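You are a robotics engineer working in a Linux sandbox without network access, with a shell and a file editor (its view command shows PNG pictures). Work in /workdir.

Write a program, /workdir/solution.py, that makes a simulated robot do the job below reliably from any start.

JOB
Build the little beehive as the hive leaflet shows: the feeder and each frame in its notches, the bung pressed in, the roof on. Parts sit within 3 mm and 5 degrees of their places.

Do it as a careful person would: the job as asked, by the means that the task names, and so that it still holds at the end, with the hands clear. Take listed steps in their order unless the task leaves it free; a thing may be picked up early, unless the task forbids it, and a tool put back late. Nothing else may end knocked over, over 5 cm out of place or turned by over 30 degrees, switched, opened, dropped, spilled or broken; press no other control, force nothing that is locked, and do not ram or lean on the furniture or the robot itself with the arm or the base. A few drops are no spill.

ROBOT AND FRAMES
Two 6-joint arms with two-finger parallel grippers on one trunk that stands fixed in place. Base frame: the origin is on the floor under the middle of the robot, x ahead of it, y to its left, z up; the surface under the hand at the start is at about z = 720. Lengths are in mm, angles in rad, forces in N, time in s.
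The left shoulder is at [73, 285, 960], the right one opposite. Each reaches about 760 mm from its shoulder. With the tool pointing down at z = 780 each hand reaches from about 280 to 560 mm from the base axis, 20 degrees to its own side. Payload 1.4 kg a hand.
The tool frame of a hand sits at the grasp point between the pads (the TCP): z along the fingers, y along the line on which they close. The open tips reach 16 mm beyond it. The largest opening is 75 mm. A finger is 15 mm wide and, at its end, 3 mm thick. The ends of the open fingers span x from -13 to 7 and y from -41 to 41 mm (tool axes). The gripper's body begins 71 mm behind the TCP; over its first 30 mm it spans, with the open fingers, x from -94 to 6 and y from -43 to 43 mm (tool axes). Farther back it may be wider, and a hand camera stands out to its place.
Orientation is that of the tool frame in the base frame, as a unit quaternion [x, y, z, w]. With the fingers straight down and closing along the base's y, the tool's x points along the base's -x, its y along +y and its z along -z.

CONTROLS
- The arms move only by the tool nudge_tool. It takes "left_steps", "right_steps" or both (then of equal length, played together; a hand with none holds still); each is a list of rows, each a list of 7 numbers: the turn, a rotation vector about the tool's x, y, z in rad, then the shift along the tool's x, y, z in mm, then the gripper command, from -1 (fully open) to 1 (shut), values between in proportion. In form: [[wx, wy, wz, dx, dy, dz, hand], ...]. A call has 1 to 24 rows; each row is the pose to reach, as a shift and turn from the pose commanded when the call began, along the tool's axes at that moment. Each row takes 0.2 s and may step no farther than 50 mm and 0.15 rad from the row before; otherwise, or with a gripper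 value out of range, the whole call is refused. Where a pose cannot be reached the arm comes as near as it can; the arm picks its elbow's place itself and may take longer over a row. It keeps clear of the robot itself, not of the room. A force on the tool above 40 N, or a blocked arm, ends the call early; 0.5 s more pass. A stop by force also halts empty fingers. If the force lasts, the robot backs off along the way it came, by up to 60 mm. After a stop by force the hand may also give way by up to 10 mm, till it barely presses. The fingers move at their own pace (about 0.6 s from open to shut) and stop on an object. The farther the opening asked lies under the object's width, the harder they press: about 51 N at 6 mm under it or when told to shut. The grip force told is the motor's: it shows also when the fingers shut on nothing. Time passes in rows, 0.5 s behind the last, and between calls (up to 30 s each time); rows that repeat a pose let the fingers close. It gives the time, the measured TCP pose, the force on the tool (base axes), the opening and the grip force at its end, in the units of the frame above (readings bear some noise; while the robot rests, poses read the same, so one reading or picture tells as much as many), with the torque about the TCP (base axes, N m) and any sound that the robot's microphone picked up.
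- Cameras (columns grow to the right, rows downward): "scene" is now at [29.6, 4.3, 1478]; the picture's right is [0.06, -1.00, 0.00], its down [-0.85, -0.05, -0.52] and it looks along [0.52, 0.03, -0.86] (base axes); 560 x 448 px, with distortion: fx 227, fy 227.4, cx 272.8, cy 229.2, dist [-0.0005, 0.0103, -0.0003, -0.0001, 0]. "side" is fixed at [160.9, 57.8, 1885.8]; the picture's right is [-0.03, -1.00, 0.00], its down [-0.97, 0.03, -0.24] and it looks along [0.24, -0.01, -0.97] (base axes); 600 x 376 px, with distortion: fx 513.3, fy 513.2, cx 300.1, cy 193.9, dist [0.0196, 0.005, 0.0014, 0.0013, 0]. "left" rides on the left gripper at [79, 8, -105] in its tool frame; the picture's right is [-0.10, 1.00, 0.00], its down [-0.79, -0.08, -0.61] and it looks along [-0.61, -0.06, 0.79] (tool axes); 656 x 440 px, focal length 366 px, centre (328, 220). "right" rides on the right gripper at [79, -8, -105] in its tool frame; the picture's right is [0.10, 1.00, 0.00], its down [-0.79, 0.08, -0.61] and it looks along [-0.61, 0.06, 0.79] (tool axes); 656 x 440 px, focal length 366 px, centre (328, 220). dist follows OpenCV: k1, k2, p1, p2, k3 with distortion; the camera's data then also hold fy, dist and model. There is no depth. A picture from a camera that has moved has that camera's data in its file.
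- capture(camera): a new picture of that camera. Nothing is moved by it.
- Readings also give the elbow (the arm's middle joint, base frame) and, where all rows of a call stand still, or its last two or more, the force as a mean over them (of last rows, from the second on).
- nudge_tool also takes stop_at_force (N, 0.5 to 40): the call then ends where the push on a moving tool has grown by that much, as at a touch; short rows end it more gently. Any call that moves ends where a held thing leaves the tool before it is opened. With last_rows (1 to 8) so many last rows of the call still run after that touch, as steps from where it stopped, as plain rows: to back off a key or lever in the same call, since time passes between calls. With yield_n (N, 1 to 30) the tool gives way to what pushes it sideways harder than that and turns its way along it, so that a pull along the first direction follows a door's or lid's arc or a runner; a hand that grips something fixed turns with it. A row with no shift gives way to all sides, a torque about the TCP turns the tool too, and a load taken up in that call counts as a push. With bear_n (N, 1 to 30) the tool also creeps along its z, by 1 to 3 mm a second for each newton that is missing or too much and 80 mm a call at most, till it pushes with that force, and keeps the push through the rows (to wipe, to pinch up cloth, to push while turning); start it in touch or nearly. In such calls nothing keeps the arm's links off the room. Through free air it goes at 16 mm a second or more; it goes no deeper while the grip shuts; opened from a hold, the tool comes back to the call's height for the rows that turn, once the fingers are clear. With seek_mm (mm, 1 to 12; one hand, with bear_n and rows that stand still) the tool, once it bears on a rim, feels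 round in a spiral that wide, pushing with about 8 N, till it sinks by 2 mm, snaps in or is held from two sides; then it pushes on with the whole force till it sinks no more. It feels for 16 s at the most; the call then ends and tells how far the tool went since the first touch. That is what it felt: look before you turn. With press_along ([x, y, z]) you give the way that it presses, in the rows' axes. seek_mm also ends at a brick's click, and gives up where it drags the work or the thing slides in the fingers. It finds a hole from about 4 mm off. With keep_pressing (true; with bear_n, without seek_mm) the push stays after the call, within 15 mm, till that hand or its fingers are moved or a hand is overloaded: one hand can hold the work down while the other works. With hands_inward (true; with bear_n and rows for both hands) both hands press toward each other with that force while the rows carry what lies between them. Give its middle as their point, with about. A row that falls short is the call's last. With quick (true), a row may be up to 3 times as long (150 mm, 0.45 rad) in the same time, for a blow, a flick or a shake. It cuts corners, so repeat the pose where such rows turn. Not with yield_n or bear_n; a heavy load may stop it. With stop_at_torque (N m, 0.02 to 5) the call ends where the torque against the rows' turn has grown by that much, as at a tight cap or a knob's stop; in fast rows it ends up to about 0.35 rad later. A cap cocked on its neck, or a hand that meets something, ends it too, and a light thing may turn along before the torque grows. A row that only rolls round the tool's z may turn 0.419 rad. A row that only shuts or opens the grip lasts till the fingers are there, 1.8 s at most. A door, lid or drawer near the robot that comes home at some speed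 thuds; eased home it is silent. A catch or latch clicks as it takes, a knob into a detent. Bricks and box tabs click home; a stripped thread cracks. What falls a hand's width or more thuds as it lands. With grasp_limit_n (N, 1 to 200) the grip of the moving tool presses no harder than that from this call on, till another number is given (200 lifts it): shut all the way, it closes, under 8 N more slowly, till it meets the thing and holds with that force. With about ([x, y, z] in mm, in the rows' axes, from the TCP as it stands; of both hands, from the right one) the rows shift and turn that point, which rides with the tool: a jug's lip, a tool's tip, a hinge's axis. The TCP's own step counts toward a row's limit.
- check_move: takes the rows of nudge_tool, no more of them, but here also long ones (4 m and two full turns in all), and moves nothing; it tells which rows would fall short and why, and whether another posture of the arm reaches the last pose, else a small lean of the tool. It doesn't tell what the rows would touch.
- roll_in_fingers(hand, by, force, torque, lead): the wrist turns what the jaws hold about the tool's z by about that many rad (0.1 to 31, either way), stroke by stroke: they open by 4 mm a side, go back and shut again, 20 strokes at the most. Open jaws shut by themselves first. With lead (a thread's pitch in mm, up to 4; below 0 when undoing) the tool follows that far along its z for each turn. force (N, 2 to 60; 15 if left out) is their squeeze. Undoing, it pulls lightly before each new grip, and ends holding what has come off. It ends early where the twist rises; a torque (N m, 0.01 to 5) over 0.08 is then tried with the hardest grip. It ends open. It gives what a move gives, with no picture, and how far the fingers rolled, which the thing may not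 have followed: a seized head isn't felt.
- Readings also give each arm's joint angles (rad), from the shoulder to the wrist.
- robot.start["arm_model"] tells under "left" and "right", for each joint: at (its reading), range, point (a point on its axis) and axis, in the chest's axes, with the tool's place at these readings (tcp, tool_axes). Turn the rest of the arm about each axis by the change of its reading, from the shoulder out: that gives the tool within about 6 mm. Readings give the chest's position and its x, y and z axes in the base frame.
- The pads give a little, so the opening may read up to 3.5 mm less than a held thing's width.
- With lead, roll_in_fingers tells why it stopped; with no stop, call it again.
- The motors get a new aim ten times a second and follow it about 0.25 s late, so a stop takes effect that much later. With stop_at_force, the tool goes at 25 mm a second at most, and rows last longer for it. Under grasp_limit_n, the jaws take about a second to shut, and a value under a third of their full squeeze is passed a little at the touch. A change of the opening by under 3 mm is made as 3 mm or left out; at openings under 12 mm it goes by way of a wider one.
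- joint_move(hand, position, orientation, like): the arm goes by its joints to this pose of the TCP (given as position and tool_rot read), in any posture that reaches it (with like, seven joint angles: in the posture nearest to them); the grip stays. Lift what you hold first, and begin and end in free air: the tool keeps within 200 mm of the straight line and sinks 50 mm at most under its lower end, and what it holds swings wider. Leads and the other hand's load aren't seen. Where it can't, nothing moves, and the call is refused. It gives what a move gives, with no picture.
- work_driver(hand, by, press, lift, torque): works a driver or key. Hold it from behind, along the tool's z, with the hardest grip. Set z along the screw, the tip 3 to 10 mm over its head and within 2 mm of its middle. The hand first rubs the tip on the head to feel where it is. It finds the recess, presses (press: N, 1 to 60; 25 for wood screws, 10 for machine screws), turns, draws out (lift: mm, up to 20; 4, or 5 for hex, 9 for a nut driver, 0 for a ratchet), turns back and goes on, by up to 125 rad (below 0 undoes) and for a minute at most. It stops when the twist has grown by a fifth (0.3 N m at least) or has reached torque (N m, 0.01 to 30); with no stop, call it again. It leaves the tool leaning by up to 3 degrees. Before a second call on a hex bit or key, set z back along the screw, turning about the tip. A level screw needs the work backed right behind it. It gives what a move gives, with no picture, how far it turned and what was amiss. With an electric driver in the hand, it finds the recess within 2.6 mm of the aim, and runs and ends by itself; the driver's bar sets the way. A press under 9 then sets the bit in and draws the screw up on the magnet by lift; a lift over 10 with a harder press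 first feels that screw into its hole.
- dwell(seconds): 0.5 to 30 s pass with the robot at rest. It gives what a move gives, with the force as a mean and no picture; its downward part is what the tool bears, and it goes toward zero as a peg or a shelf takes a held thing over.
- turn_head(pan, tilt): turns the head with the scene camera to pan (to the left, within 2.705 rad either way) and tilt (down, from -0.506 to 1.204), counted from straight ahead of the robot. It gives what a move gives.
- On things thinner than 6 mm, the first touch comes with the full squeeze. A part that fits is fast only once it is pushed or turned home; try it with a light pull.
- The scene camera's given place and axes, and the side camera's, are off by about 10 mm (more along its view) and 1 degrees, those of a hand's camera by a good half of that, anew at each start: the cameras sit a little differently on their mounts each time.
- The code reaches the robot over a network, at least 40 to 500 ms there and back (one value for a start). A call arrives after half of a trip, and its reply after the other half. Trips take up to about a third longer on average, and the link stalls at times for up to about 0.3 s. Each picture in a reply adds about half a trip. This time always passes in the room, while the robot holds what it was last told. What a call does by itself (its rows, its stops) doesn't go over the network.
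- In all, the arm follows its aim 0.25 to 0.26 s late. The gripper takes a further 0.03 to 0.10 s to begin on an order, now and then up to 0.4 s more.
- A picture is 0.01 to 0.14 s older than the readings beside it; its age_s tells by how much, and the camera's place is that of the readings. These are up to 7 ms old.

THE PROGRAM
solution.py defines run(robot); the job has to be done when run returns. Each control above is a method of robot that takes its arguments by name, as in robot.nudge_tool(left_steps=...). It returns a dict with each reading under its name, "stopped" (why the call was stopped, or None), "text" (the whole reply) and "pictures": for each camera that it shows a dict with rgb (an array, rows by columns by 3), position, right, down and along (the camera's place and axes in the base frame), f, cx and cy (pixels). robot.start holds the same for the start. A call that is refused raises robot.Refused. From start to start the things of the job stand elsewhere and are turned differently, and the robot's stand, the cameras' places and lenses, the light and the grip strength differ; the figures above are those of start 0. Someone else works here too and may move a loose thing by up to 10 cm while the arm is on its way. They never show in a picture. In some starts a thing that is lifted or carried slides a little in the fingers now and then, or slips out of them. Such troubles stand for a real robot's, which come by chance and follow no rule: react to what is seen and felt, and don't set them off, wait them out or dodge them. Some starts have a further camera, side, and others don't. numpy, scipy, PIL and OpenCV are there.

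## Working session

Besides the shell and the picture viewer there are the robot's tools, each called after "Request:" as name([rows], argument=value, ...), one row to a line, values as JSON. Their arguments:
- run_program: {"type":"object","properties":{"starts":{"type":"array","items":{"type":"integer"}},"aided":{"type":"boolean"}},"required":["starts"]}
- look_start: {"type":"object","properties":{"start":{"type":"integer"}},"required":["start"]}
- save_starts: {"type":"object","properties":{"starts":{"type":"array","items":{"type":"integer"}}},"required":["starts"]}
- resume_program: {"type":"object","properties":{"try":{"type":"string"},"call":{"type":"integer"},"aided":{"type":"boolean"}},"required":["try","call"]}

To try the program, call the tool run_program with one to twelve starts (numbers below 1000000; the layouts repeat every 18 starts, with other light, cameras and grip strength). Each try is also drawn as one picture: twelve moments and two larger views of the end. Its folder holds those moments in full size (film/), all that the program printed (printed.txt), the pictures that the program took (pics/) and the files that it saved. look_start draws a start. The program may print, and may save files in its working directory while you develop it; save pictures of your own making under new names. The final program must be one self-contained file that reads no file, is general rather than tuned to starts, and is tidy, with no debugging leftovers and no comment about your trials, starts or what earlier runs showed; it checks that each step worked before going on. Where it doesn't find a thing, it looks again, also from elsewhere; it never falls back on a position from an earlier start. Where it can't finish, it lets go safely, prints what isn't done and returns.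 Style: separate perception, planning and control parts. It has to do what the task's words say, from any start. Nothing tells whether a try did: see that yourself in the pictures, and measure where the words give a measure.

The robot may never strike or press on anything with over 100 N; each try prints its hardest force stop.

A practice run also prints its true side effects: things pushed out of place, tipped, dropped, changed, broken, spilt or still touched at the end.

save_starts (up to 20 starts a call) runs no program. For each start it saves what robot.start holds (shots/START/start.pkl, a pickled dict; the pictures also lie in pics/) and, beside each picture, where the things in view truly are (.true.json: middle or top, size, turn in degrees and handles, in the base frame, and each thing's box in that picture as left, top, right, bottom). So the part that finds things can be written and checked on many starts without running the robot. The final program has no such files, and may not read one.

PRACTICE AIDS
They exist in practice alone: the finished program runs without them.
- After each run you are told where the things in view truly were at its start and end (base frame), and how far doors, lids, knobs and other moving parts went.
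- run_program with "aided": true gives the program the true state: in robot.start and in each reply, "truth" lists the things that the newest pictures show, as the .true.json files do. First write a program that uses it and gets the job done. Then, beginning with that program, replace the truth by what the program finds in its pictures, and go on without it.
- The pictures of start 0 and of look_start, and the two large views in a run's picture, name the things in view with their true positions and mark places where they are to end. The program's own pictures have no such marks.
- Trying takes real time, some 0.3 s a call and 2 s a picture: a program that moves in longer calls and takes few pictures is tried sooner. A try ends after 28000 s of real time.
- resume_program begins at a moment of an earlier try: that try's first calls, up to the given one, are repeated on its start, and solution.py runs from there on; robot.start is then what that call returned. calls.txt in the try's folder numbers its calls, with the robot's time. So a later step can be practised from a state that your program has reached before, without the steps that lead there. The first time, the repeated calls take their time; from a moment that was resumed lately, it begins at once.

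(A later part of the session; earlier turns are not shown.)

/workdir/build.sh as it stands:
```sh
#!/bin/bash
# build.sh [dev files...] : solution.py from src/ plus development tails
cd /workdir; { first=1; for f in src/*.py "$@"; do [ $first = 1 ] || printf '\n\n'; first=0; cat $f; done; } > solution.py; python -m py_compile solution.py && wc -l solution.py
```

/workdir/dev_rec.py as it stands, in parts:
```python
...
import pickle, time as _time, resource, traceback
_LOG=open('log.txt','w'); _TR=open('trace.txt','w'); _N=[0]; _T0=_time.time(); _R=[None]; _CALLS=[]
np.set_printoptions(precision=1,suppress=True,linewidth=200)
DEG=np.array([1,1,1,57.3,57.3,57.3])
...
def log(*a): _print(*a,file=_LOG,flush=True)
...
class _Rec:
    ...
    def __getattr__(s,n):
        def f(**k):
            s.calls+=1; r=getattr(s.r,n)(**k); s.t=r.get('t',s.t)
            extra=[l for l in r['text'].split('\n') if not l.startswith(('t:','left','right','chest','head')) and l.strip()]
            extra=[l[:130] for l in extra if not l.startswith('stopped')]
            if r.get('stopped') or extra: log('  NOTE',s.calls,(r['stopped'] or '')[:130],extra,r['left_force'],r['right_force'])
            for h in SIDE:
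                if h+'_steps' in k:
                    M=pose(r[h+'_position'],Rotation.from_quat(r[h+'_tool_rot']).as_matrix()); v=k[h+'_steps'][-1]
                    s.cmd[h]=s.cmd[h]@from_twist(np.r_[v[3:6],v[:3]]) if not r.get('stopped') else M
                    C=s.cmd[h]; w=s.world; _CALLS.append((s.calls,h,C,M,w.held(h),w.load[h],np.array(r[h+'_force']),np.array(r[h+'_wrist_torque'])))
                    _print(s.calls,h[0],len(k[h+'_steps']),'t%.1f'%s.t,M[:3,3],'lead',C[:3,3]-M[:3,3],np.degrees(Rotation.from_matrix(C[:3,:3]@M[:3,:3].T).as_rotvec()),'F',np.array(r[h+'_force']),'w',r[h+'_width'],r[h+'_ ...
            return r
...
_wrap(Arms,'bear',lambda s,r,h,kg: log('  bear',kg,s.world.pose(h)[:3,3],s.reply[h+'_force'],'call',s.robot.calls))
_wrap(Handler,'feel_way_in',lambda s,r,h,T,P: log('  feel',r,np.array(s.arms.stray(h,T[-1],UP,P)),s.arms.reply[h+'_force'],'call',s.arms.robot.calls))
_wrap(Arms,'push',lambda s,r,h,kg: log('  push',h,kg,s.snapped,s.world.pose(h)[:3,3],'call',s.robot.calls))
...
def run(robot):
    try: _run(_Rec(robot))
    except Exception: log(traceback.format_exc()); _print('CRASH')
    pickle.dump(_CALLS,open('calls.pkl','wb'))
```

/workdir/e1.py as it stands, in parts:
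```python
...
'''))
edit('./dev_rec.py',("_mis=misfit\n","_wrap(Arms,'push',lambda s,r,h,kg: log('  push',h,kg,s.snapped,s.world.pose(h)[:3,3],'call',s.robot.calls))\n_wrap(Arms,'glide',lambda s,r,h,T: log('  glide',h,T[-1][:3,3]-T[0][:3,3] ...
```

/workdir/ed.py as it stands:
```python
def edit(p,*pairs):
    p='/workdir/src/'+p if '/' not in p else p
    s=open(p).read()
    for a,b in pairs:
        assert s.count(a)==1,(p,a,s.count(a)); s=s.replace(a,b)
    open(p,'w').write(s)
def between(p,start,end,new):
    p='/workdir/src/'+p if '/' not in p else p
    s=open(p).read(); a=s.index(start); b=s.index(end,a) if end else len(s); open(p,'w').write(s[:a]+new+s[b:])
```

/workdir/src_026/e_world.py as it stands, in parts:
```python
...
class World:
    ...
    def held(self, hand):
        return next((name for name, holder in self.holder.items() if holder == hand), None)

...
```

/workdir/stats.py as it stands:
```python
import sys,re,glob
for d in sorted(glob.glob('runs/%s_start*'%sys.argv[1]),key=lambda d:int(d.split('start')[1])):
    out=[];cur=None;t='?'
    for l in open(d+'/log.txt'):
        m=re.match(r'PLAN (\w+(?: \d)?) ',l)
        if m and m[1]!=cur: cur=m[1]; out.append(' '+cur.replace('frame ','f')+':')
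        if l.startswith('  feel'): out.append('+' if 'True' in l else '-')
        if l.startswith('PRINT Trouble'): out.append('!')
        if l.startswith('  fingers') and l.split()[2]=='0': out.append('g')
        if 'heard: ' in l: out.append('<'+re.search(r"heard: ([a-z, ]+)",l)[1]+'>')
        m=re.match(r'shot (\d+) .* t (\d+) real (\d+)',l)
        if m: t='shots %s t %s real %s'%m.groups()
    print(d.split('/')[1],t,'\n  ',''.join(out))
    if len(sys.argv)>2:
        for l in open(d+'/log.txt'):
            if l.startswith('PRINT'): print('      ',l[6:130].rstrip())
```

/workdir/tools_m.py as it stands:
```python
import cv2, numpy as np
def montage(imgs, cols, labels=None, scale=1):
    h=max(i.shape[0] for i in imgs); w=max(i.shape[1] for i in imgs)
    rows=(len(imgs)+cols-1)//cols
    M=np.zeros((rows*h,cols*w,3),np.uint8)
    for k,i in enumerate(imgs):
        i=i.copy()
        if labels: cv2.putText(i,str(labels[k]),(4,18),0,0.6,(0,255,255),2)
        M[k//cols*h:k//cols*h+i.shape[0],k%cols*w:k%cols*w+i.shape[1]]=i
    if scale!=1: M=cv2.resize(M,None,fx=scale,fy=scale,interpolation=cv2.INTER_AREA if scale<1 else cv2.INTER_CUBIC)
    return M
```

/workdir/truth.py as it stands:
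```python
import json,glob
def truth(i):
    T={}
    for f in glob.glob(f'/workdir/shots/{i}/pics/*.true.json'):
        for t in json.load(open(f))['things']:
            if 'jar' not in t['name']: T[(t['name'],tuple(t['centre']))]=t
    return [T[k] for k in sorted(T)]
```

```bash
cd /workdir; cat dev_seed.py | head -40; cat > t_.py <<'E'
from ed import *
edit('./dev_rec.py',("s.calls+=1; r=getattr(s.r,n)(**k); s.t=r.get('t',s.t)\n","s.calls+=1; r=getattr(s.r,n)(**k); s.t=r.get('t',s.t)\n            if s.t>_CAP[0]: raise KeyboardInterrupt('time cap')\n"),
("_CALLS=[]\n","_CALLS=[]; _CAP=[1300]\n"),("except Exception: log(","except (Exception,KeyboardInterrupt): log("))
E
python t_.py; cat v/config.py
```

```text
# ---- development only (aided runs): seeds the parts from the truth, and fits only some of them
_TRUE=pickle.load(open('/workdir/v/truth18.pkl','rb')); _CFG={}; exec(open('/workdir/v/config.py').read(),_CFG)
def _layout(start):
    T={t['name']:np.array(t['middle'] if 'middle' in t else t['centre'],float) for t in start['truth']}
    key={'hive box':'box','hive roof':'roof','crown board':'crown','syrup feeder':'feeder','cork bung':'bung'}
    return int(np.argmin([sum(np.linalg.norm(T[k]-apply(P[n],PARTS[n].body.middle)) for k,n in key.items() if k in T) for P in _TRUE]))
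_survey=Scout.survey; _TODO=[]; _bfit=Builder.fit
Builder.fit=lambda s,n: n not in _TODO or _bfit(s,n)
def _seeded(s):
    i=_layout(_R[0].start); P=_TRUE[i]; w=s.world; todo=_CFG['TODO'].get(i); log('LAYOUT',i,todo)
    _TODO[:]=todo or list(SEATS)
    if i in _CFG['SURVEY']: return _survey(s)
    for h in SIDE: s.arms.park(h)
    w.put('floor',P['floor'],spread((3,3,.3),(.1,.1,1)))
    for n in ('rack','box','roof','crown','feeder','slide','bung'): w.put(n,P[n],doubt_about(PARTS[n].body.middle,3,1 if n=='rack' else 2.5))
    for n,y in zip(FRAMES,NOTCHES): w.put(n,shift(0,y,RACK_LEDGE),spread((1.5,.7,.3),.7),on='rack',holder='rack')
    w.surveyed=True
    s.anchor('right'); s.view_of('right',Wish(apply(P['rack'],PARTS['stock'].body.corners),370,(.6,0,-.8))); s.arms.park('right')
    s.anchor('left'); s.view_of('left',Wish(apply(P['box'],PARTS['box'].body.corners),350,(.6,0,-.8))); return True
Scout.survey=_seeded
TODO={0:['box','slide'],11:['box','slide'],2:['box','crown','bung','roof'],5:['box','slide','crown'],17:['box','slide','feeder'],15:['box','feeder']}
SURVEY=set()
PEEK={}
```

```bash
cd /workdir; cat > v/config.py <<'E'
TODO={17:['box','crown','roof'],4:['box','crown','roof'],12:['box','slide','frame 1','frame 2'],15:['box','slide','frame 3'],10:['box','crown','roof'],13:['box','feeder','frame 5','frame 4']}
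SURVEY=set()
E
echo "_CAP[0]=620" > dev_cap.py; ./build.sh dev_rec.py dev_seed.py dev_cap.py
```

```text
2795 solution.py
```

Request:
run_program(starts=[53,40,48,51,46,49], aided=true)

```text
start 53: the program ran to its end; ended at 61 s after 30 calls; force stops 0; side effects: hive body is still touched; picture: runs/027_start53/film.png
truly, at the start (base frame, mm): hive box middle [525.0, 353.0, 782.0], turned -92.0 degrees; entrance slide middle [427.0, -527.0, 725.0], turned 130.0 degrees; comb frame middle [527.0, -188.0, 776.0], turned -91.0 degrees; comb frame middle [527.0, -222.0, 776.0], turned -91.0 degrees; comb frame middle [526.0, -256.0, 776.0], turned -91.0 degrees; comb frame middle [526.0, -290.0, 776.0], turned -91.0 degrees; comb frame middle [526.0, -324.0, 776.0], turned -91.0 degrees; syrup feeder middle [389.0, -170.0, 760.0], turned -178.0 degrees; crown board middle [684.0, -315.0, 743.0], turned -91.0 degrees; hive roof middle [687.0, 326.0, 763.0], turned -91.0 degrees; cork bung middle [400.0, -279.0, 731.0], turned 177.0 degrees; bottled plums jar middle [413.0, -720.0, 1003.0], turned -176.0 degrees; bottled pears jar middle [293.0, -725.0, 683.0], turned -155.0 degrees; bottled plums jar middle [536.0, -720.0, 1003.0], turned 168.0 degrees; bottled gherkins jar middle [179.0, -729.0, 683.0], turned -166.0 degrees; bottled pears jar middle [414.0, -725.0, 683.0], turned 162.0 degrees
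truly, at the end (base frame, mm): hive box middle [610.0, 1.0, 832.0], turned -90.0 degrees; entrance slide middle [427.0, -527.0, 725.0], turned 130.0 degrees; comb frame middle [527.0, -188.0, 776.0], turned -91.0 degrees; comb frame middle [527.0, -222.0, 776.0], turned -91.0 degrees; comb frame middle [526.0, -256.0, 776.0], turned -91.0 degrees; comb frame middle [526.0, -290.0, 776.0], turned -91.0 degrees; comb frame middle [526.0, -324.0, 776.0], turned -91.0 degrees; syrup feeder middle [389.0, -170.0, 760.0], turned -178.0 degrees; crown board middle [684.0, -315.0, 743.0], turned -91.0 degrees; hive roof middle [687.0, 326.0, 763.0], turned -91.0 degrees; cork bung middle [400.0, -279.0, 731.0], turned 177.0 degrees; hive floor middle [595.0, 0.0, 739.0], turned -90.0 degrees; hive box board middle [597.0, 328.0, 725.0], turned -91.0 degrees; hive leaflet middle [892.0, 14.0, 853.0], turned -91.0 degrees; frame board middle [608.0, -319.0, 767.0], turned -91.0 degrees
CRASH

start 40: the program ran to its end; ended at 65 s after 29 calls; force stops 0; side effects: hive body is still touched; picture: runs/027_start40/film.png
truly, at the start (base frame, mm): hive box middle [431.0, 377.0, 782.0], turned -94.0 degrees; entrance slide middle [344.0, -69.0, 725.0], turned -132.0 degrees; comb frame middle [440.0, -131.0, 776.0], turned -89.0 degrees; comb frame middle [441.0, -165.0, 776.0], turned -89.0 degrees; comb frame middle [441.0, -199.0, 776.0], turned -89.0 degrees; comb frame middle [442.0, -233.0, 776.0], turned -89.0 degrees; comb frame middle [442.0, -267.0, 776.0], turned -89.0 degrees; syrup feeder middle [442.0, -301.0, 776.0], turned -89.0 degrees; crown board middle [604.0, -230.0, 743.0], turned -89.0 degrees; hive roof middle [673.0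, 427.0, 761.0], turned 90.0 degrees; cork bung middle [597.0, -409.0, 741.0], turned 64.0 degrees; frame board middle [524.0, -260.0, 767.0], turned -89.0 degrees; hive floor middle [545.0, 50.0, 739.0], turned -90.0 degrees; bottled plums jar middle [363.0, -670.0, 1003.0], turned -176.0 degrees
truly, at the end (base frame, mm): hive box middle [560.0, 50.0, 831.0], turned -90.0 degrees; entrance slide middle [344.0, -69.0, 725.0], turned -132.0 degrees; comb frame middle [440.0, -131.0, 776.0], turned -89.0 degrees; comb frame middle [441.0, -165.0, 776.0], turned -89.0 degrees; comb frame middle [441.0, -199.0, 776.0], turned -89.0 degrees; comb frame middle [442.0, -233.0, 776.0], turned -89.0 degrees; comb frame middle [442.0, -267.0, 776.0], turned -89.0 degrees; syrup feeder middle [442.0, -301.0, 776.0], turned -89.0 degrees; crown board middle [604.0, -230.0, 743.0], turned -89.0 degrees; hive roof middle [673.0, 427.0, 761.0], turned 90.0 degrees; cork bung middle [597.0, -409.0, 741.0], turned 64.0 degrees; hive floor middle [545.0, 50.0, 739.0], turned -90.0 degrees; frame board middle [524.0, -260.0, 767.0], turned -89.0 degrees; hive leaflet middle [828.0, 18.0, 853.0], turned -89.0 degrees; hive box board middle [527.0, 370.0, 725.0], turned -94.0 degrees
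CRASH

start 48: the program ran to its end; ended at 55 s after 27 calls; force stops 0; side effects: hive body is still touched; picture: runs/027_start48/film.png
truly, at the start (base frame, mm): hive box middle [260.0, 382.0, 782.0], turned 88.0 degrees; entrance slide middle [470.0, -136.0, 735.0], turned -73.0 degrees; comb frame middle [308.0, -140.0, 776.0], turned -90.0 degrees; comb frame middle [308.0, -174.0, 776.0], turned -90.0 degrees; comb frame middle [308.0, -208.0, 776.0], turned -90.0 degrees; comb frame middle [308.0, -242.0, 776.0], turned -90.0 degrees; comb frame middle [308.0, -276.0, 776.0], turned -90.0 degrees; syrup feeder middle [308.0, -310.0, 776.0], turned -90.0 degrees; crown board middle [498.0, -340.0, 743.0], turned -63.0 degrees; hive roof middle [524.0, 394.0, 763.0], turned 170.0 degrees; cork bung middle [210.0, -401.0, 731.0], turned 104.0 degrees; frame board middle [390.0, -270.0, 767.0], turned -90.0 degrees; hive floor middle [395.0, 50.0, 739.0], turned -90.0 degrees; bottled plums jar middle [336.0, -670.0, 1003.0], turned 168.0 degrees; bottled plums jar middle [213.0, -670.0, 1003.0], turned -176.0 degrees; hive leaflet middle [682.0, 38.0, 853.0], turned -87.0 degrees
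truly, at the end (base frame, mm): hive box middle [410.0, 48.0, 833.0], turned -90.0 degrees; entrance slide middle [470.0, -136.0, 735.0], turned -73.0 degrees; comb frame middle [308.0, -140.0, 776.0], turned -90.0 degrees; comb frame middle [308.0, -174.0, 776.0], turned -90.0 degrees; comb frame middle [308.0, -208.0, 776.0], turned -90.0 degrees; comb frame middle [308.0, -242.0, 776.0], turned -90.0 degrees; comb frame middle [308.0, -276.0, 776.0], turned -90.0 degrees; syrup feeder middle [308.0, -310.0, 776.0], turned -90.0 degrees; crown board middle [498.0, -340.0, 743.0], turned -63.0 degrees; hive roof middle [524.0, 394.0, 763.0], turned 170.0 degrees; cork bung middle [210.0, -401.0, 731.0], turned 104.0 degrees; hive floor middle [395.0, 50.0, 739.0], turned -90.0 degrees; frame board middle [390.0, -270.0, 767.0], turned -90.0 degrees; hive leaflet middle [682.0, 38.0, 853.0], turned -87.0 degrees; hive box board middle [380.0, 370.0, 725.0], turned -90.0 degrees
CRASH

start 51: the program ran to its end; ended at 48 s after 27 calls; force stops 0; side effects: hive body is still touched; picture: runs/027_start51/film.png
truly, at the start (base frame, mm): hive box middle [326.0, 328.0, 782.0], turned -89.0 degrees; entrance slide middle [279.0, -357.0, 728.0], turned -74.0 degrees; comb frame middle [344.0, -210.0, 776.0], turned -81.0 degrees; comb frame middle [349.0, -244.0, 776.0], turned -81.0 degrees; comb frame middle [355.0, -277.0, 776.0], turned -81.0 degrees; comb frame middle [360.0, -311.0, 776.0], turned -81.0 degrees; comb frame middle [366.0, -344.0, 776.0], turned -81.0 degrees; syrup feeder middle [370.0, -572.0, 732.0], turned 126.0 degrees; crown board middle [547.0, -315.0, 743.0], turned 92.0 degrees; hive roof middle [533.0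, 395.0, 762.0], turned -95.0 degrees; cork bung middle [382.0, -414.0, 741.0], turned -105.0 degrees; frame board middle [446.0, -325.0, 767.0], turned -81.0 degrees; hive floor middle [445.0, 0.0, 739.0], turned -90.0 degrees; bottled plums jar middle [386.0, -720.0, 1003.0], turned 168.0 degrees; bottled plums jar middle [263.0, -720.0, 1003.0], turned -176.0 degrees; hive box board middle [423.0, 330.0, 725.0], turned -89.0 degrees
truly, at the end (base frame, mm): hive box middle [462.0, -1.0, 835.0], turned -90.0 degrees; entrance slide middle [279.0, -357.0, 728.0], turned -74.0 degrees; comb frame middle [344.0, -210.0, 776.0], turned -81.0 degrees; comb frame middle [349.0, -244.0, 776.0], turned -81.0 degrees; comb frame middle [355.0, -277.0, 776.0], turned -81.0 degrees; comb frame middle [360.0, -311.0, 776.0], turned -81.0 degrees; comb frame middle [366.0, -344.0, 776.0], turned -81.0 degrees; syrup feeder middle [370.0, -572.0, 732.0], turned 126.0 degrees; crown board middle [547.0, -315.0, 743.0], turned 92.0 degrees; hive roof middle [533.0, 395.0, 762.0], turned -95.0 degrees; cork bung middle [382.0, -414.0, 741.0], turned -105.0 degrees; hive floor middle [445.0, 0.0, 739.0], turned -90.0 degrees; frame board middle [446.0, -325.0, 767.0], turned -81.0 degrees; hive leaflet middle [744.0, 17.0, 853.0], turned -93.0 degrees; hive box board middle [423.0, 330.0, 725.0], turned -89.0 degrees; plank middle [525.0, -225.0, 525.0], turned -90.0 degrees
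CRASH

start 46: the program ran to its end; ended at 45 s after 25 calls; force stops 0; side effects: hive body is still touched; picture: runs/027_start46/film.png
truly, at the start (base frame, mm): hive box middle [388.0, 327.0, 782.0], turned -86.0 degrees; entrance slide middle [433.0, -500.0, 725.0], turned -112.0 degrees; comb frame middle [427.0, -181.0, 776.0], turned -92.0 degrees; comb frame middle [426.0, -215.0, 776.0], turned -92.0 degrees; comb frame middle [425.0, -249.0, 776.0], turned -92.0 degrees; comb frame middle [424.0, -283.0, 776.0], turned -92.0 degrees; comb frame middle [423.0, -317.0, 776.0], turned -92.0 degrees; syrup feeder middle [299.0, -429.0, 760.0], turned 162.0 degrees; crown board middle [586.0, -286.0, 743.0], turned -92.0 degrees; hive roof middle [574.0, 339.0, 763.0], turned -86.0 degrees; cork bung middle [312.0, -166.0, 731.0], turned 59.0 degrees; hive floor middle [495.0, 0.0, 739.0], turned -90.0 degrees; frame board middle [505.0, -314.0, 767.0], turned -92.0 degrees; hive box board middle [485.0, 333.0, 725.0], turned -86.0 degrees
truly, at the end (base frame, mm): hive box middle [510.0, -1.0, 831.0], turned -90.0 degrees; entrance slide middle [433.0, -500.0, 725.0], turned -112.0 degrees; comb frame middle [427.0, -181.0, 776.0], turned -92.0 degrees; comb frame middle [426.0, -215.0, 776.0], turned -92.0 degrees; comb frame middle [425.0, -249.0, 776.0], turned -92.0 degrees; comb frame middle [424.0, -283.0, 776.0], turned -92.0 degrees; comb frame middle [423.0, -317.0, 776.0], turned -92.0 degrees; syrup feeder middle [299.0, -429.0, 760.0], turned 162.0 degrees; crown board middle [586.0, -286.0, 743.0], turned -92.0 degrees; hive roof middle [574.0, 339.0, 763.0], turned -86.0 degrees; cork bung middle [312.0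, -166.0, 731.0], turned 59.0 degrees; hive floor middle [495.0, 0.0, 739.0], turned -90.0 degrees; frame board middle [505.0, -314.0, 767.0], turned -92.0 degrees; hive leaflet middle [788.0, 11.0, 853.0], turned -93.0 degrees; hive box board middle [485.0, 333.0, 725.0], turned -86.0 degrees
CRASH

start 49: the program ran to its end; ended at 48 s after 26 calls; force stops 0; side effects: hive body is still touched; picture: runs/027_start49/film.png
truly, at the start (base frame, mm): hive box middle [263.0, 393.0, 782.0], turned -95.0 degrees; entrance slide middle [380.0, -504.0, 725.0], turned 167.0 degrees; comb frame middle [311.0, -133.0, 776.0], turned -89.0 degrees; comb frame middle [312.0, -167.0, 776.0], turned -89.0 degrees; comb frame middle [313.0, -201.0, 776.0], turned -89.0 degrees; comb frame middle [313.0, -235.0, 776.0], turned -89.0 degrees; comb frame middle [314.0, -269.0, 776.0], turned -89.0 degrees; syrup feeder middle [201.0, -277.0, 760.0], turned -165.0 degrees; crown board middle [527.0, -281.0, 743.0], turned 177.0 degrees; hive roof middle [505.0, 443.0, 761.0], turned -91.0 degrees; cork bung middle [438.0, -397.0, 741.0], turned 119.0 degrees; frame board middle [396.0, -261.0, 767.0], turned -89.0 degrees; hive floor middle [395.0, 50.0, 739.0], turned -90.0 degrees; bottled plums jar middle [336.0, -670.0, 1003.0], turned 168.0 degrees; hive box board middle [384.0, 374.0, 725.0], turned -90.0 degrees; bottled plums jar middle [213.0, -670.0, 1003.0], turned -176.0 degrees
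truly, at the end (base frame, mm): hive box middle [410.0, 49.0, 833.0], turned -90.0 degrees; entrance slide middle [380.0, -504.0, 725.0], turned 167.0 degrees; comb frame middle [311.0, -133.0, 776.0], turned -89.0 degrees; comb frame middle [312.0, -167.0, 776.0], turned -89.0 degrees; comb frame middle [313.0, -201.0, 776.0], turned -89.0 degrees; comb frame middle [313.0, -235.0, 776.0], turned -89.0 degrees; comb frame middle [314.0, -269.0, 776.0], turned -89.0 degrees; syrup feeder middle [201.0, -277.0, 760.0], turned -165.0 degrees; crown board middle [527.0, -281.0, 743.0], turned 177.0 degrees; hive roof middle [505.0, 443.0, 761.0], turned -91.0 degrees; cork bung middle [438.0, -397.0, 741.0], turned 119.0 degrees; hive floor middle [395.0, 50.0, 739.0], turned -90.0 degrees; hive leaflet middle [684.0, 42.0, 853.0], turned -89.0 degrees; frame board middle [396.0, -261.0, 767.0], turned -89.0 degrees; hive box board middle [384.0, 374.0, 725.0], turned -90.0 degrees
CRASH
```

```bash
cd /workdir; tail -4 runs/027_start49/log.txt | cut -c1-160; cat > t_.py <<'E'
from ed import *
edit('./dev_rec.py',("lambda s,r,h,T,P: log('  feel'","lambda s,r,h,T,P: len(T) and log('  feel' if len(T)>1 or T[0][2,3]<0 else '  lead'"))
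edit('./dev_rec.py',("'  feel' if len(T)>1 or T[0][2,3]<0 else '  lead'","'  feel',len(T)"))
E
python t_.py; grep -n "feel" stats.py | cut -c1-200; ./build.sh dev_rec.py dev_seed.py dev_cap.py
```

```text
    _wrap(Handler,'feel_way_in',lambda s,r,h,T,P: log('  feel',r,np.array(s.arms.stray(h,T[-1],UP,P)),s.arms.reply[h+'_force'],'call',s.arms.robot.calls))
                                                                                         ~^^^^
IndexError: list index out of range

7:        if l.startswith('  feel'): out.append('+' if 'True' in l else '-')
2795 solution.py
```

```bash
cd /workdir; cat > t_.py <<'E'
from ed import *
edit('./dev_rec.py',("'  feel',len(T)","'  lead' if len(T)==1 and s.world.held(h)[0]=='f' else '  feel'"))
E
python t_.py; ./build.sh dev_rec.py dev_seed.py dev_cap.py
```

```text
2795 solution.py
```

Request:
run_program(starts=[53,40,48,51,46,49], aided=true)

```text
start 53: the program ran to its end; ended at 424 s after 142 calls; force stops 0; side effects: none; picture: runs/028_start53/film.png
truly, at the start (base frame, mm): hive box middle [525.0, 353.0, 782.0], turned -92.0 degrees; entrance slide middle [427.0, -527.0, 725.0], turned 130.0 degrees; comb frame middle [527.0, -188.0, 776.0], turned -91.0 degrees; comb frame middle [527.0, -222.0, 776.0], turned -91.0 degrees; comb frame middle [526.0, -256.0, 776.0], turned -91.0 degrees; comb frame middle [526.0, -290.0, 776.0], turned -91.0 degrees; comb frame middle [526.0, -324.0, 776.0], turned -91.0 degrees; syrup feeder middle [389.0, -170.0, 760.0], turned -178.0 degrees; crown board middle [684.0, -315.0, 743.0], turned -91.0 degrees; hive roof middle [687.0, 326.0, 763.0], turned -91.0 degrees; cork bung middle [400.0, -279.0, 731.0], turned 177.0 degrees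; bottled plums jar middle [413.0, -720.0, 1003.0], turned -176.0 degrees; bottled pears jar middle [293.0, -725.0, 683.0], turned -155.0 degrees; bottled plums jar middle [536.0, -720.0, 1003.0], turned 168.0 degrees; bottled gherkins jar middle [179.0, -729.0, 683.0], turned -166.0 degrees; bottled pears jar middle [414.0, -725.0, 683.0], turned 162.0 degrees
truly, at the end (base frame, mm): hive box middle [610.0, 0.0, 802.0], turned -90.0 degrees; entrance slide middle [427.0, -527.0, 725.0], turned 130.0 degrees; comb frame middle [527.0, -188.0, 776.0], turned -91.0 degrees; comb frame middle [527.0, -222.0, 776.0], turned -91.0 degrees; comb frame middle [526.0, -256.0, 776.0], turned -91.0 degrees; comb frame middle [526.0, -290.0, 776.0], turned -91.0 degrees; comb frame middle [526.0, -324.0, 776.0], turned -91.0 degrees; syrup feeder middle [389.0, -170.0, 760.0], turned -178.0 degrees; crown board middle [684.0, -314.0, 743.0], turned -91.0 degrees; hive roof middle [687.0, 326.0, 763.0], turned -91.0 degrees; cork bung middle [400.0, -279.0, 731.0], turned 177.0 degrees; bottled ratatouille jar middle [172.0, -721.0, 1003.0], turned -166.0 degrees; bottled plums jar middle [413.0, -720.0, 1003.0], turned -176.0 degrees
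Trouble: the crown is out of reach.
Trouble: the crown is out of reach.
Trouble: the crown is out of reach.
Trouble: the crown is out of reach.
Trouble: the crown is out of reach.
Trouble: the crown is out of reach.
Not fitted: crown, bung, roof.

start 40: the program ran to its end; ended at 429 s after 185 calls; force stops 0; side effects: none; picture: runs/028_start40/film.png
truly, at the start (base frame, mm): hive box middle [431.0, 377.0, 782.0], turned -94.0 degrees; entrance slide middle [344.0, -69.0, 725.0], turned -132.0 degrees; comb frame middle [440.0, -131.0, 776.0], turned -89.0 degrees; comb frame middle [441.0, -165.0, 776.0], turned -89.0 degrees; comb frame middle [441.0, -199.0, 776.0], turned -89.0 degrees; comb frame middle [442.0, -233.0, 776.0], turned -89.0 degrees; comb frame middle [442.0, -267.0, 776.0], turned -89.0 degrees; syrup feeder middle [442.0, -301.0, 776.0], turned -89.0 degrees; crown board middle [604.0, -230.0, 743.0], turned -89.0 degrees; hive roof middle [673.0, 427.0, 761.0], turned 90.0 degrees; cork bung middle [597.0, -409.0, 741.0], turned 64.0 degrees; frame board middle [524.0, -260.0, 767.0], turned -89.0 degrees; hive floor middle [545.0, 50.0, 739.0], turned -90.0 degrees; bottled plums jar middle [363.0, -670.0, 1003.0], turned -176.0 degrees
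truly, at the end (base frame, mm): hive box middle [559.0, 50.0, 802.0], turned -90.0 degrees; entrance slide middle [344.0, -69.0, 725.0], turned -132.0 degrees; comb frame middle [440.0, -131.0, 776.0], turned -89.0 degrees; comb frame middle [441.0, -165.0, 776.0], turned -89.0 degrees; comb frame middle [441.0, -199.0, 776.0], turned -89.0 degrees; comb frame middle [442.0, -233.0, 776.0], turned -89.0 degrees; comb frame middle [442.0, -267.0, 776.0], turned -89.0 degrees; syrup feeder middle [442.0, -301.0, 776.0], turned -89.0 degrees; crown board middle [565.0, 51.0, 868.0], turned -90.0 degrees; hive roof middle [673.0, 427.0, 761.0], turned 90.0 degrees; cork bung middle [597.0, -409.0, 741.0], turned 64.0 degrees; bottled plums jar middle [363.0, -670.0, 1003.0], turned -176.0 degrees
Trouble: something holds the left hand back.
Trouble: the left arm was stopped in row 17 (left hand): the arm was blocked; the commanded pose is now the measured one.
Trouble: no free route for the right arm.
Trouble: the roof is out of reach.
Trouble: the roof is out of reach.
Trouble: the roof is out of reach.
Trouble: the roof is out of reach.
Trouble: the roof is out of reach.
Trouble: the roof is out of reach.
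Not fitted: roof.

start 48: the program ran to its end; ended at 321 s after 184 calls; force stops 0; side effects: none; picture: runs/028_start48/film.png
truly, at the start (base frame, mm): hive box middle [260.0, 382.0, 782.0], turned 88.0 degrees; entrance slide middle [470.0, -136.0, 735.0], turned -73.0 degrees; comb frame middle [308.0, -140.0, 776.0], turned -90.0 degrees; comb frame middle [308.0, -174.0, 776.0], turned -90.0 degrees; comb frame middle [308.0, -208.0, 776.0], turned -90.0 degrees; comb frame middle [308.0, -242.0, 776.0], turned -90.0 degrees; comb frame middle [308.0, -276.0, 776.0], turned -90.0 degrees; syrup feeder middle [308.0, -310.0, 776.0], turned -90.0 degrees; crown board middle [498.0, -340.0, 743.0], turned -63.0 degrees; hive roof middle [524.0, 394.0, 763.0], turned 170.0 degrees; cork bung middle [210.0, -401.0, 731.0], turned 104.0 degrees; frame board middle [390.0, -270.0, 767.0], turned -90.0 degrees; hive floor middle [395.0, 50.0, 739.0], turned -90.0 degrees; bottled plums jar middle [336.0, -670.0, 1003.0], turned 168.0 degrees; bottled plums jar middle [213.0, -670.0, 1003.0], turned -176.0 degrees; hive leaflet middle [682.0, 38.0, 853.0], turned -87.0 degrees
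truly, at the end (base frame, mm): hive box middle [412.0, 50.0, 802.0], turned -90.0 degrees; entrance slide middle [336.0, 50.0, 788.0], turned -90.0 degrees; comb frame middle [417.0, 135.0, 812.0], turned -90.0 degrees; comb frame middle [417.0, 101.0, 812.0], turned 90.0 degrees; comb frame middle [308.0, -208.0, 776.0], turned -90.0 degrees; comb frame middle [308.0, -242.0, 776.0], turned -90.0 degrees; comb frame middle [308.0, -276.0, 776.0], turned -90.0 degrees; syrup feeder middle [308.0, -310.0, 776.0], turned -90.0 degrees; crown board middle [498.0, -340.0, 743.0], turned -63.0 degrees; hive roof middle [524.0, 394.0, 763.0], turned 170.0 degrees; cork bung middle [210.0, -401.0, 731.0], turned 104.0 degrees; bottled plums jar middle [213.0, -670.0, 1003.0], turned -176.0 degrees; bottled plums jar middle [336.0, -670.0, 1003.0], turned 168.0 degrees
The hive is built.

start 51: the program ran to its end; ended at 267 s after 151 calls; force stops 0; side effects: none; picture: runs/028_start51/film.png
truly, at the start (base frame, mm): hive box middle [326.0, 328.0, 782.0], turned -89.0 degrees; entrance slide middle [279.0, -357.0, 728.0], turned -74.0 degrees; comb frame middle [344.0, -210.0, 776.0], turned -81.0 degrees; comb frame middle [349.0, -244.0, 776.0], turned -81.0 degrees; comb frame middle [355.0, -277.0, 776.0], turned -81.0 degrees; comb frame middle [360.0, -311.0, 776.0], turned -81.0 degrees; comb frame middle [366.0, -344.0, 776.0], turned -81.0 degrees; syrup feeder middle [370.0, -572.0, 732.0], turned 126.0 degrees; crown board middle [547.0, -315.0, 743.0], turned 92.0 degrees; hive roof middle [533.0, 395.0, 762.0], turned -95.0 degrees; cork bung middle [382.0, -414.0, 741.0], turned -105.0 degrees; frame board middle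 [446.0, -325.0, 767.0], turned -81.0 degrees; hive floor middle [445.0, 0.0, 739.0], turned -90.0 degrees; bottled plums jar middle [386.0, -720.0, 1003.0], turned 168.0 degrees; bottled plums jar middle [263.0, -720.0, 1003.0], turned -176.0 degrees; hive box board middle [423.0, 330.0, 725.0], turned -89.0 degrees
truly, at the end (base frame, mm): hive box middle [460.0, 1.0, 802.0], turned -90.0 degrees; entrance slide middle [384.0, 0.0, 788.0], turned -90.0 degrees; comb frame middle [344.0, -210.0, 776.0], turned -81.0 degrees; comb frame middle [349.0, -244.0, 776.0], turned -81.0 degrees; comb frame middle [465.0, 17.0, 812.0], turned -90.0 degrees; comb frame middle [360.0, -311.0, 776.0], turned -81.0 degrees; comb frame middle [365.0, -345.0, 776.0], turned -80.0 degrees; syrup feeder middle [370.0, -572.0, 732.0], turned 126.0 degrees; crown board middle [547.0, -315.0, 743.0], turned 92.0 degrees; hive roof middle [533.0, 395.0, 762.0], turned -95.0 degrees; cork bung middle [382.0, -414.0, 741.0], turned -105.0 degrees
The hive is built.

start 46: the program ran to its end; ended at 191 s after 125 calls; force stops 0; side effects: none; picture: runs/028_start46/film.png
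truly, at the start (base frame, mm): hive box middle [388.0, 327.0, 782.0], turned -86.0 degrees; entrance slide middle [433.0, -500.0, 725.0], turned -112.0 degrees; comb frame middle [427.0, -181.0, 776.0], turned -92.0 degrees; comb frame middle [426.0, -215.0, 776.0], turned -92.0 degrees; comb frame middle [425.0, -249.0, 776.0], turned -92.0 degrees; comb frame middle [424.0, -283.0, 776.0], turned -92.0 degrees; comb frame middle [423.0, -317.0, 776.0], turned -92.0 degrees; syrup feeder middle [299.0, -429.0, 760.0], turned 162.0 degrees; crown board middle [586.0, -286.0, 743.0], turned -92.0 degrees; hive roof middle [574.0, 339.0, 763.0], turned -86.0 degrees; cork bung middle [312.0, -166.0, 731.0], turned 59.0 degrees; hive floor middle [495.0, 0.0, 739.0], turned -90.0 degrees; frame board middle [505.0, -314.0, 767.0], turned -92.0 degrees; hive box board middle [485.0, 333.0, 725.0], turned -86.0 degrees
truly, at the end (base frame, mm): hive box middle [510.0, 0.0, 802.0], turned -90.0 degrees; entrance slide middle [433.0, -500.0, 725.0], turned -112.0 degrees; comb frame middle [427.0, -181.0, 776.0], turned -92.0 degrees; comb frame middle [426.0, -215.0, 776.0], turned -92.0 degrees; comb frame middle [425.0, -249.0, 776.0], turned -92.0 degrees; comb frame middle [424.0, -283.0, 776.0], turned -92.0 degrees; comb frame middle [423.0, -317.0, 776.0], turned -92.0 degrees; syrup feeder middle [299.0, -429.0, 760.0], turned 162.0 degrees; crown board middle [515.0, 2.0, 868.0], turned -90.0 degrees; hive roof middle [515.0, 1.0, 878.0], turned -90.0 degrees; cork bung middle [312.0, -166.0, 731.0], turned 59.0 degrees; bottled plums jar middle [313.0, -720.0, 1003.0], turned -176.0 degrees; bottled ratatouille jar middle [72.0, -721.0, 1003.0], turned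 -166.0 degrees; bottled plums jar middle [436.0, -720.0, 1003.0], turned 168.0 degrees
The hive is built.

start 49: the program ran to its end; ended at 280 s after 173 calls; force stops 0; side effects: none; picture: runs/028_start49/film.png
truly, at the start (base frame, mm): hive box middle [263.0, 393.0, 782.0], turned -95.0 degrees; entrance slide middle [380.0, -504.0, 725.0], turned 167.0 degrees; comb frame middle [311.0, -133.0, 776.0], turned -89.0 degrees; comb frame middle [312.0, -167.0, 776.0], turned -89.0 degrees; comb frame middle [313.0, -201.0, 776.0], turned -89.0 degrees; comb frame middle [313.0, -235.0, 776.0], turned -89.0 degrees; comb frame middle [314.0, -269.0, 776.0], turned -89.0 degrees; syrup feeder middle [201.0, -277.0, 760.0], turned -165.0 degrees; crown board middle [527.0, -281.0, 743.0], turned 177.0 degrees; hive roof middle [505.0, 443.0, 761.0], turned -91.0 degrees; cork bung middle [438.0, -397.0, 741.0], turned 119.0 degrees; frame board middle [396.0, -261.0, 767.0], turned -89.0 degrees; hive floor middle [395.0, 50.0, 739.0], turned -90.0 degrees; bottled plums jar middle [336.0, -670.0, 1003.0], turned 168.0 degrees; hive box board middle [384.0, 374.0, 725.0], turned -90.0 degrees; bottled plums jar middle [213.0, -670.0, 1003.0], turned -176.0 degrees
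truly, at the end (base frame, mm): hive box middle [412.0, 50.0, 802.0], turned -90.0 degrees; entrance slide middle [380.0, -504.0, 725.0], turned 167.0 degrees; comb frame middle [311.0, -133.0, 776.0], turned -89.0 degrees; comb frame middle [312.0, -167.0, 776.0], turned -89.0 degrees; comb frame middle [313.0, -201.0, 776.0], turned -89.0 degrees; comb frame middle [417.0, 33.0, 812.0], turned -90.0 degrees; comb frame middle [417.0, -2.0, 812.0], turned -90.0 degrees; syrup feeder middle [417.0, -35.0, 812.0], turned 90.0 degrees; crown board middle [527.0, -281.0, 743.0], turned 177.0 degrees; hive roof middle [505.0, 443.0, 761.0], turned -91.0 degrees; cork bung middle [438.0, -397.0, 741.0], turned 119.0 degrees; bottled plums jar middle [336.0, -670.0, 1003.0], turned 168.0 degrees; bottled plums jar middle [213.0, -670.0, 1003.0], turned -176.0 degrees
Trouble: the right fingers met something on their way to the feeder.
Trouble: the right arm was stopped in row 6 (right hand): the held thing left the tool; the commanded pose is now the measured one.
The hive is built.
```

```bash
cd /workdir; python stats.py 028 2>&1 | cut -c1-250; grep -n "PLAN\|PRINT\|search" runs/028_start53/log.txt | head -12 | cut -c1-170; echo; grep -n "PLAN\|PRINT\|search\|NOTE" runs/028_start40/log.txt | head -32 | cut -c1-190
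```

```text
028_start40 shots 55 t 420 real 1799 
    box:g!g!gg+ crown:g!ggg+ roof:g!!!!!!
028_start46 shots 42 t 180 real 762 
    box:g+ crown:g++ roof:gg+
028_start48 shots 53 t 312 real 1306 
    box:g+ slide:ggg+ f1:g+ f2:gg+
028_start49 shots 51 t 272 real 1087 
    box:g+ feeder:!gg+ f4:g+ f5:g!gg+
028_start51 shots 43 t 260 real 1058 
    box:g+ slide:gggg+ f3:g+
028_start53 shots 41 t 406 real 1526 
    box:g+ crown:ggggg!!!g!!!
6:  search floor 0.79:226(571,-4,739|0/0) 0.69:152(613,-7,739|-179/0) 0.68:147(615,-4,738|-179/0)
14:  search floor 0.89:293(592,11,739|1/0) 0.83:237(631,12,739|-178/0) 0.77:201(627,10,739|-178/0)
20:PLAN box ['l w13 t35 a0 @[ -0. 115.  69.]']
29:PLAN box ['l w13 t36 a0 @[  2. 115.  70.]']
68:PLAN crown None
74:  search crown 0.70:93(684,-192,740|179/1) 0.68:87(684,-193,740|0/1) 0.68:72(683,-314,742|0/0)
78:  search crown 0.77:200(683,-314,741|0/0) 0.73:177(684,-312,741|179/0) 0.73:176(684,-314,741|179/0)
80:PLAN crown None
86:  search crown 0.72:82(684,-309,738|0/1) 0.63:77(684,-199,742|179/0) 0.68:76(684,-308,737|179/1)
90:  search crown 0.74:196(682,-315,741|0/0) 0.70:176(682,-315,741|179/0) 0.70:175(683,-314,741|179/0)
92:PLAN crown None
98:  search crown 0.67:88(694,-198,740|-179/2) 0.66:85(692,-196,740|0/2) 0.72:81(682,-311,737|0/2)

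6:  search floor 0.87:311(540,37,739|-3/0) 0.75:217(578,39,739|176/0) 0.75:214(579,37,739|176/0)
14:  search floor 0.67:154(501,89,739|-1/0) 0.64:128(542,88,739|-179/0) 0.61:120(537,88,739|179/0)
20:PLAN box ['l w13 t12 a0 @[-60.   0.  69.]']
26:PLAN box ['l w13 t12 a0 @[-60.   0.  69.]']
36:PLAN box ['l w13 t11 a0 @[-60.   1.  69.]']
52:PRINT Trouble: something holds the left hand back.
56:PLAN box ['l w13 t11 a0 @[-59.   0.  69.]', 'l w13 t24 a0 @[-60.  -0.  69.]']
57:  NOTE 40 stopped in row 17 (left hand): the arm was blocked; the commanded pose is now the measured one ['stops so far: 1'] [-0.7, 0.4, -6.1] [0.0, -0.6, 0.7]
58:PRINT Trouble: the left arm was stopped in row 17 (left hand): the arm was blocked; the commanded pose is now the measured one.
59:  NOTE 41  ['stops so far: 1'] [-5.8, -0.4, -5.6] [-0.1, -0.1, 0.4]
62:  NOTE 42  ['stops so far: 1'] [-6.8, -0.2, -5.3] [-0.2, 0.1, -1.0]
63:PLAN box ['l w13 t11 a0 @[-59.   0.  69.]', 'l w13 t24 a0 @[-60.  -0.  69.]']
64:  NOTE 43  ['stops so far: 1'] [1.4, 0.0, -1.8] [0.1, -0.4, -0.5]
68:  NOTE 45  ['stops so far: 1'] [-0.4, -0.5, -1.9] [-0.8, 0.2, -0.9]
69:  NOTE 46  ['stops so far: 1'] [4.4, 0.6, -0.3] [0.0, -0.2, 0.1]
70:  NOTE 47  ['stops so far: 1'] [2.0, 0.8, 2.5] [-0.5, 0.8, -0.5]
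72:  NOTE 48  ['stops so far: 1'] [5.5, 0.3, 1.0] [0.4, 0.2, 0.2]
74:  NOTE 49  ['stops so far: 1'] [-0.2, 0.6, -0.3] [-0.2, 0.5, -1.2]
76:  NOTE 50  ['stops so far: 1'] [0.5, -0.2, -1.8] [0.1, 0.3, -0.8]
78:PLAN box ['l w13 t24 a0 @[-60.  -0.  69.]']
79:  NOTE 51  ['stops so far: 1'] [6.5, -0.1, -0.2] [0.3, 0.0, 0.3]
80:  NOTE 52  ['stops so far: 1'] [0.5, -0.3, 1.8] [0.4, -0.7, -0.8]
85:  NOTE 54  ['stops so far: 1'] [-4.8, -1.1, -0.1] [-0.9, 0.2, -0.1]
86:  NOTE 55  ['stops so far: 1'] [0.6, 0.2, -0.5] [-0.7, -0.6, 0.2]
88:  NOTE 56  ['stops so far: 1'] [0.0, 0.3, 0.5] [0.7, 0.0, 0.3]
89:  NOTE 57  ['stops so far: 1'] [-3.1, -0.1, 1.8] [0.1, 0.3, -0.1]
90:  NOTE 58  ['stops so far: 1'] [-0.1, 1.2, 1.1] [-0.4, -1.0, -0.3]
92:  NOTE 59  ['stops so far: 1'] [-1.2, 1.3, 0.5] [0.1, -0.6, -0.3]
94:  NOTE 60  ['stops so far: 1'] [-0.3, 0.1, -5.5] [0.5, 0.0, -0.5]
97:PLAN box ['l w13 t24 a0 @[-60.  -1.  71.]']
98:  NOTE 62  ['stops so far: 1'] [-0.4, 0.3, -4.8] [0.3, 0.0, -0.6]
99:  NOTE 63  ['stops so far: 1'] [1.9, -1.6, -2.1] [0.5, -0.8, -0.2]
```

```bash
cd /workdir; sed -i "s/if not l.startswith('stopped')/if not l.startswith(('stopped','stops so far'))/" dev_rec.py; sed -n 36,62p runs/028_start40/log.txt | cut -c1-170; sed -n '/^3[0-9] /p;/^4[01] /p' runs/028_start40/trace.txt | cut -c1-170; grep -n "PLAN roof\|search roof\|PRINT" runs/028_start40/log.txt | tail -16 | head -6 | cut -c1-150; cat lib.py | head -30
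```

```text
PLAN box ['l w13 t11 a0 @[-60.   1.  69.]']
  go left [498.6  58.4 857.9] call 25
  go right [371.4 -53.9 899.5] call 26
shot 8 left call 27 t 57 real 174 cpu 9 mem 205
   see floor True 0.66/0.59 n158 [ 3.3  6.1 -2.4  0.6  0.3 -0. ]
   see box True 0.85 n378 [ 0.1 -0.1  0.  -0.  -0.1 -0. ]
shot 9 right call 28 t 57 real 180 cpu 10 mem 205
   see floor True 0.77/0.76 n536 [-1.9  1.2  3.3  0.7  0.2 -0. ]
   see box True 0.45/0.45/0.77/0.51 n571 [-19.4   9.1   0.8  -1.2  -2.8   0.5]
  line_up [1.  2.5] call 32
shot 10 left call 34 t 67 real 217 cpu 12 mem 205
   see floor False 0.41/0.59 n105 [16.2 11.  -2.2  0.2 -0.5  2. ]
   see box True 0.85 n381 [-2.   2.  -1.8  1.1  1.7  1.3]
shot 11 right call 35 t 67 real 223 cpu 12 mem 205
   see floor True 0.45/0.72 n466 [ 15.4 -11.5  -0.7   0.4   1.2  -1.1]
   see box True 0.78 n564 [-14.1   8.8  -0.4  -1.   -0.9   1.1]
PRINT Trouble: something holds the left hand back.
  fingers left 0 13.7 58.9 [5.5, -4.2, -0.1]
  misfit box [ 43.8 -14.1   0.2] sd [1.8 1.7 1.5 0.3 0.5 0.3] [-47.   26.2  -6.1]
  go right [ 320.5 -303.6 1234.6] call 39
PLAN box ['l w13 t11 a0 @[-59.   0.  69.]', 'l w13 t24 a0 @[-60.  -0.  69.]']
  NOTE 40 stopped in row 17 (left hand): the arm was blocked; the commanded pose is now the measured one ['stops so far: 1'] [-0.7, 0.4, -6.1] [0.0, -0.6, 0.7]
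PRINT Trouble: the left arm was stopped in row 17 (left hand): the arm was blocked; the commanded pose is now the measured one.
  NOTE 41  ['stops so far: 1'] [-5.8, -0.4, -5.6] [-0.1, -0.1, 0.4]
  fingers left 0 13.7 59.3 [-5.8, -0.4, -5.6]
  misfit box [336.3  91.   90. ] sd [2.2 3.2 2.  0.6 0.4 0.3] [-129.3  315.2  119.1]
  NOTE 42  ['stops so far: 1'] [-6.8, -0.2, -5.3] [-0.2, 0.1, -1.0]
30 l 1 t62.8 [493.   66.2 856.9] lead [13.2 -4.2 21.2] [-1.4 -4.3 -0.5] F [-8.8  3.3 -6. ] w 13.7 58.6 
31 l 1 t64.1 [488.2  67.8 858.1] lead [12.1 -1.8 13.9] [-1.  -3.3  0.1] F [-11.2   5.8  -5.3] w 13.7 58.8 
32 l 1 t65.3 [489.8  68.7 857.4] lead [12.1 -2.3 12.1] [-1.2 -3.3 -0.1] F [-0.5  0.3 -3. ] w 13.7 59.2 
33 l 2 t66.8 [490.4  68.1 841. ] lead [11.8 -3.3 12.1] [-1.  -3.3 -0.3] F [-9.8  5.3 -4.3] w 13.7 59.2 
36 l 4 t71.5 [481.7  74.4 810.3] lead [ 7.  -1.1  2.9] [ 0.1 -1.8 -0.5] F [ 7.5 -4.3  1.6] w 13.7 58.3 
37 l 3 t73.1 [476.   77.2 803.1] lead [12.7 -3.9 10.1] [-1.2 -3.7 -0.4] F [ 5.5 -4.2 -0.1] w 13.7 58.9 
38 l 3 t74.8 [499.7  63.8 826.3] lead [-21.9  15.5 -38. ] [4.4 6.6 0. ] F [ 1.9 -0.9 13.4] w 13.7 59.2 
39 r 13 t78.7 [ 310.  -299.3 1237.8] lead [-1.8 -2.2  0.7] [ 0.   0.  -0.4] F [-0.8 -0.1 -5.4] w 74.9 0.1 
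40 l 17 t84.2 [435.8 306.2 910.3] lead [0. 0. 0.] [0. 0. 0.] F [-0.7  0.4 -6.1] w 13.7 59.2 STOP
41 l 3 t85.8 [436.2 307.5 911.6] lead [-0.4 -1.3 -1.3] [ 0.   0.1 -0.1] F [-5.8 -0.4 -5.6] w 13.7 59.3 
340:  search roof 0.81:269(682,426,758|0/4) 0.63:120(684,381,756|2/4) 0.54:71(660,424,762|-178/3)
342:PLAN roof None
343:PRINT Trouble: the roof is out of reach.
353:  search roof 0.84:285(684,424,757|0/4) 0.70:184(686,402,756|0/3) 0.69:177(682,451,758|-178/4)
355:PLAN roof None
356:PRINT Trouble: the roof is out of reach.
import sys,pickle,glob,os,time,json
for f in sorted(glob.glob('/workdir/src/*.py')): exec(compile(open(f).read(),f,'exec'))
from tools_m import montage
from truth import truth
np.set_printoptions(precision=2,suppress=True,linewidth=170)
DEG=np.array([1,1,1,57.3,57.3,57.3])
NAME={'hive floor':'floor','hive box':'box','entrance slide':'slide','syrup feeder':'feeder','comb frame':'frame','crown board':'crown','cork bung':'bung','hive roof':'roof','frame board':'rack'}
def overlay(view,items,scale=1.0):
    im=cv2.resize(view.picture.rgb[...,::-1],None,fx=scale,fy=scale,interpolation=cv2.INTER_CUBIC)
    for n,T,*c in items:
        for u in (Outline(view.picture,part_of(n).body,T,view.screens(n),spacing=3).pixels+.5)*scale-.5: cv2.circle(im,tuple((u*16).astype(int)),14,c[0] if c else (255,0,255),-1,cv2.LINE_AA,4)
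    return np.ascontiguousarray(im[::-1,::-1])
def load(run,n):
    d=pickle.load(open(glob.glob('/workdir/runs/%s'%run)[0]+'/s%03d.pkl'%n,'rb'))
    w=World.__new__(World); w.__dict__.update(d['world']); dd=dict(d['data']); dd['rgb']=cv2.imdecode(dd['rgb'],1)
    p=Picture(dd); p.lens=w.value[d['hand'],'lens'].copy(); return w,d['hand'],p
```

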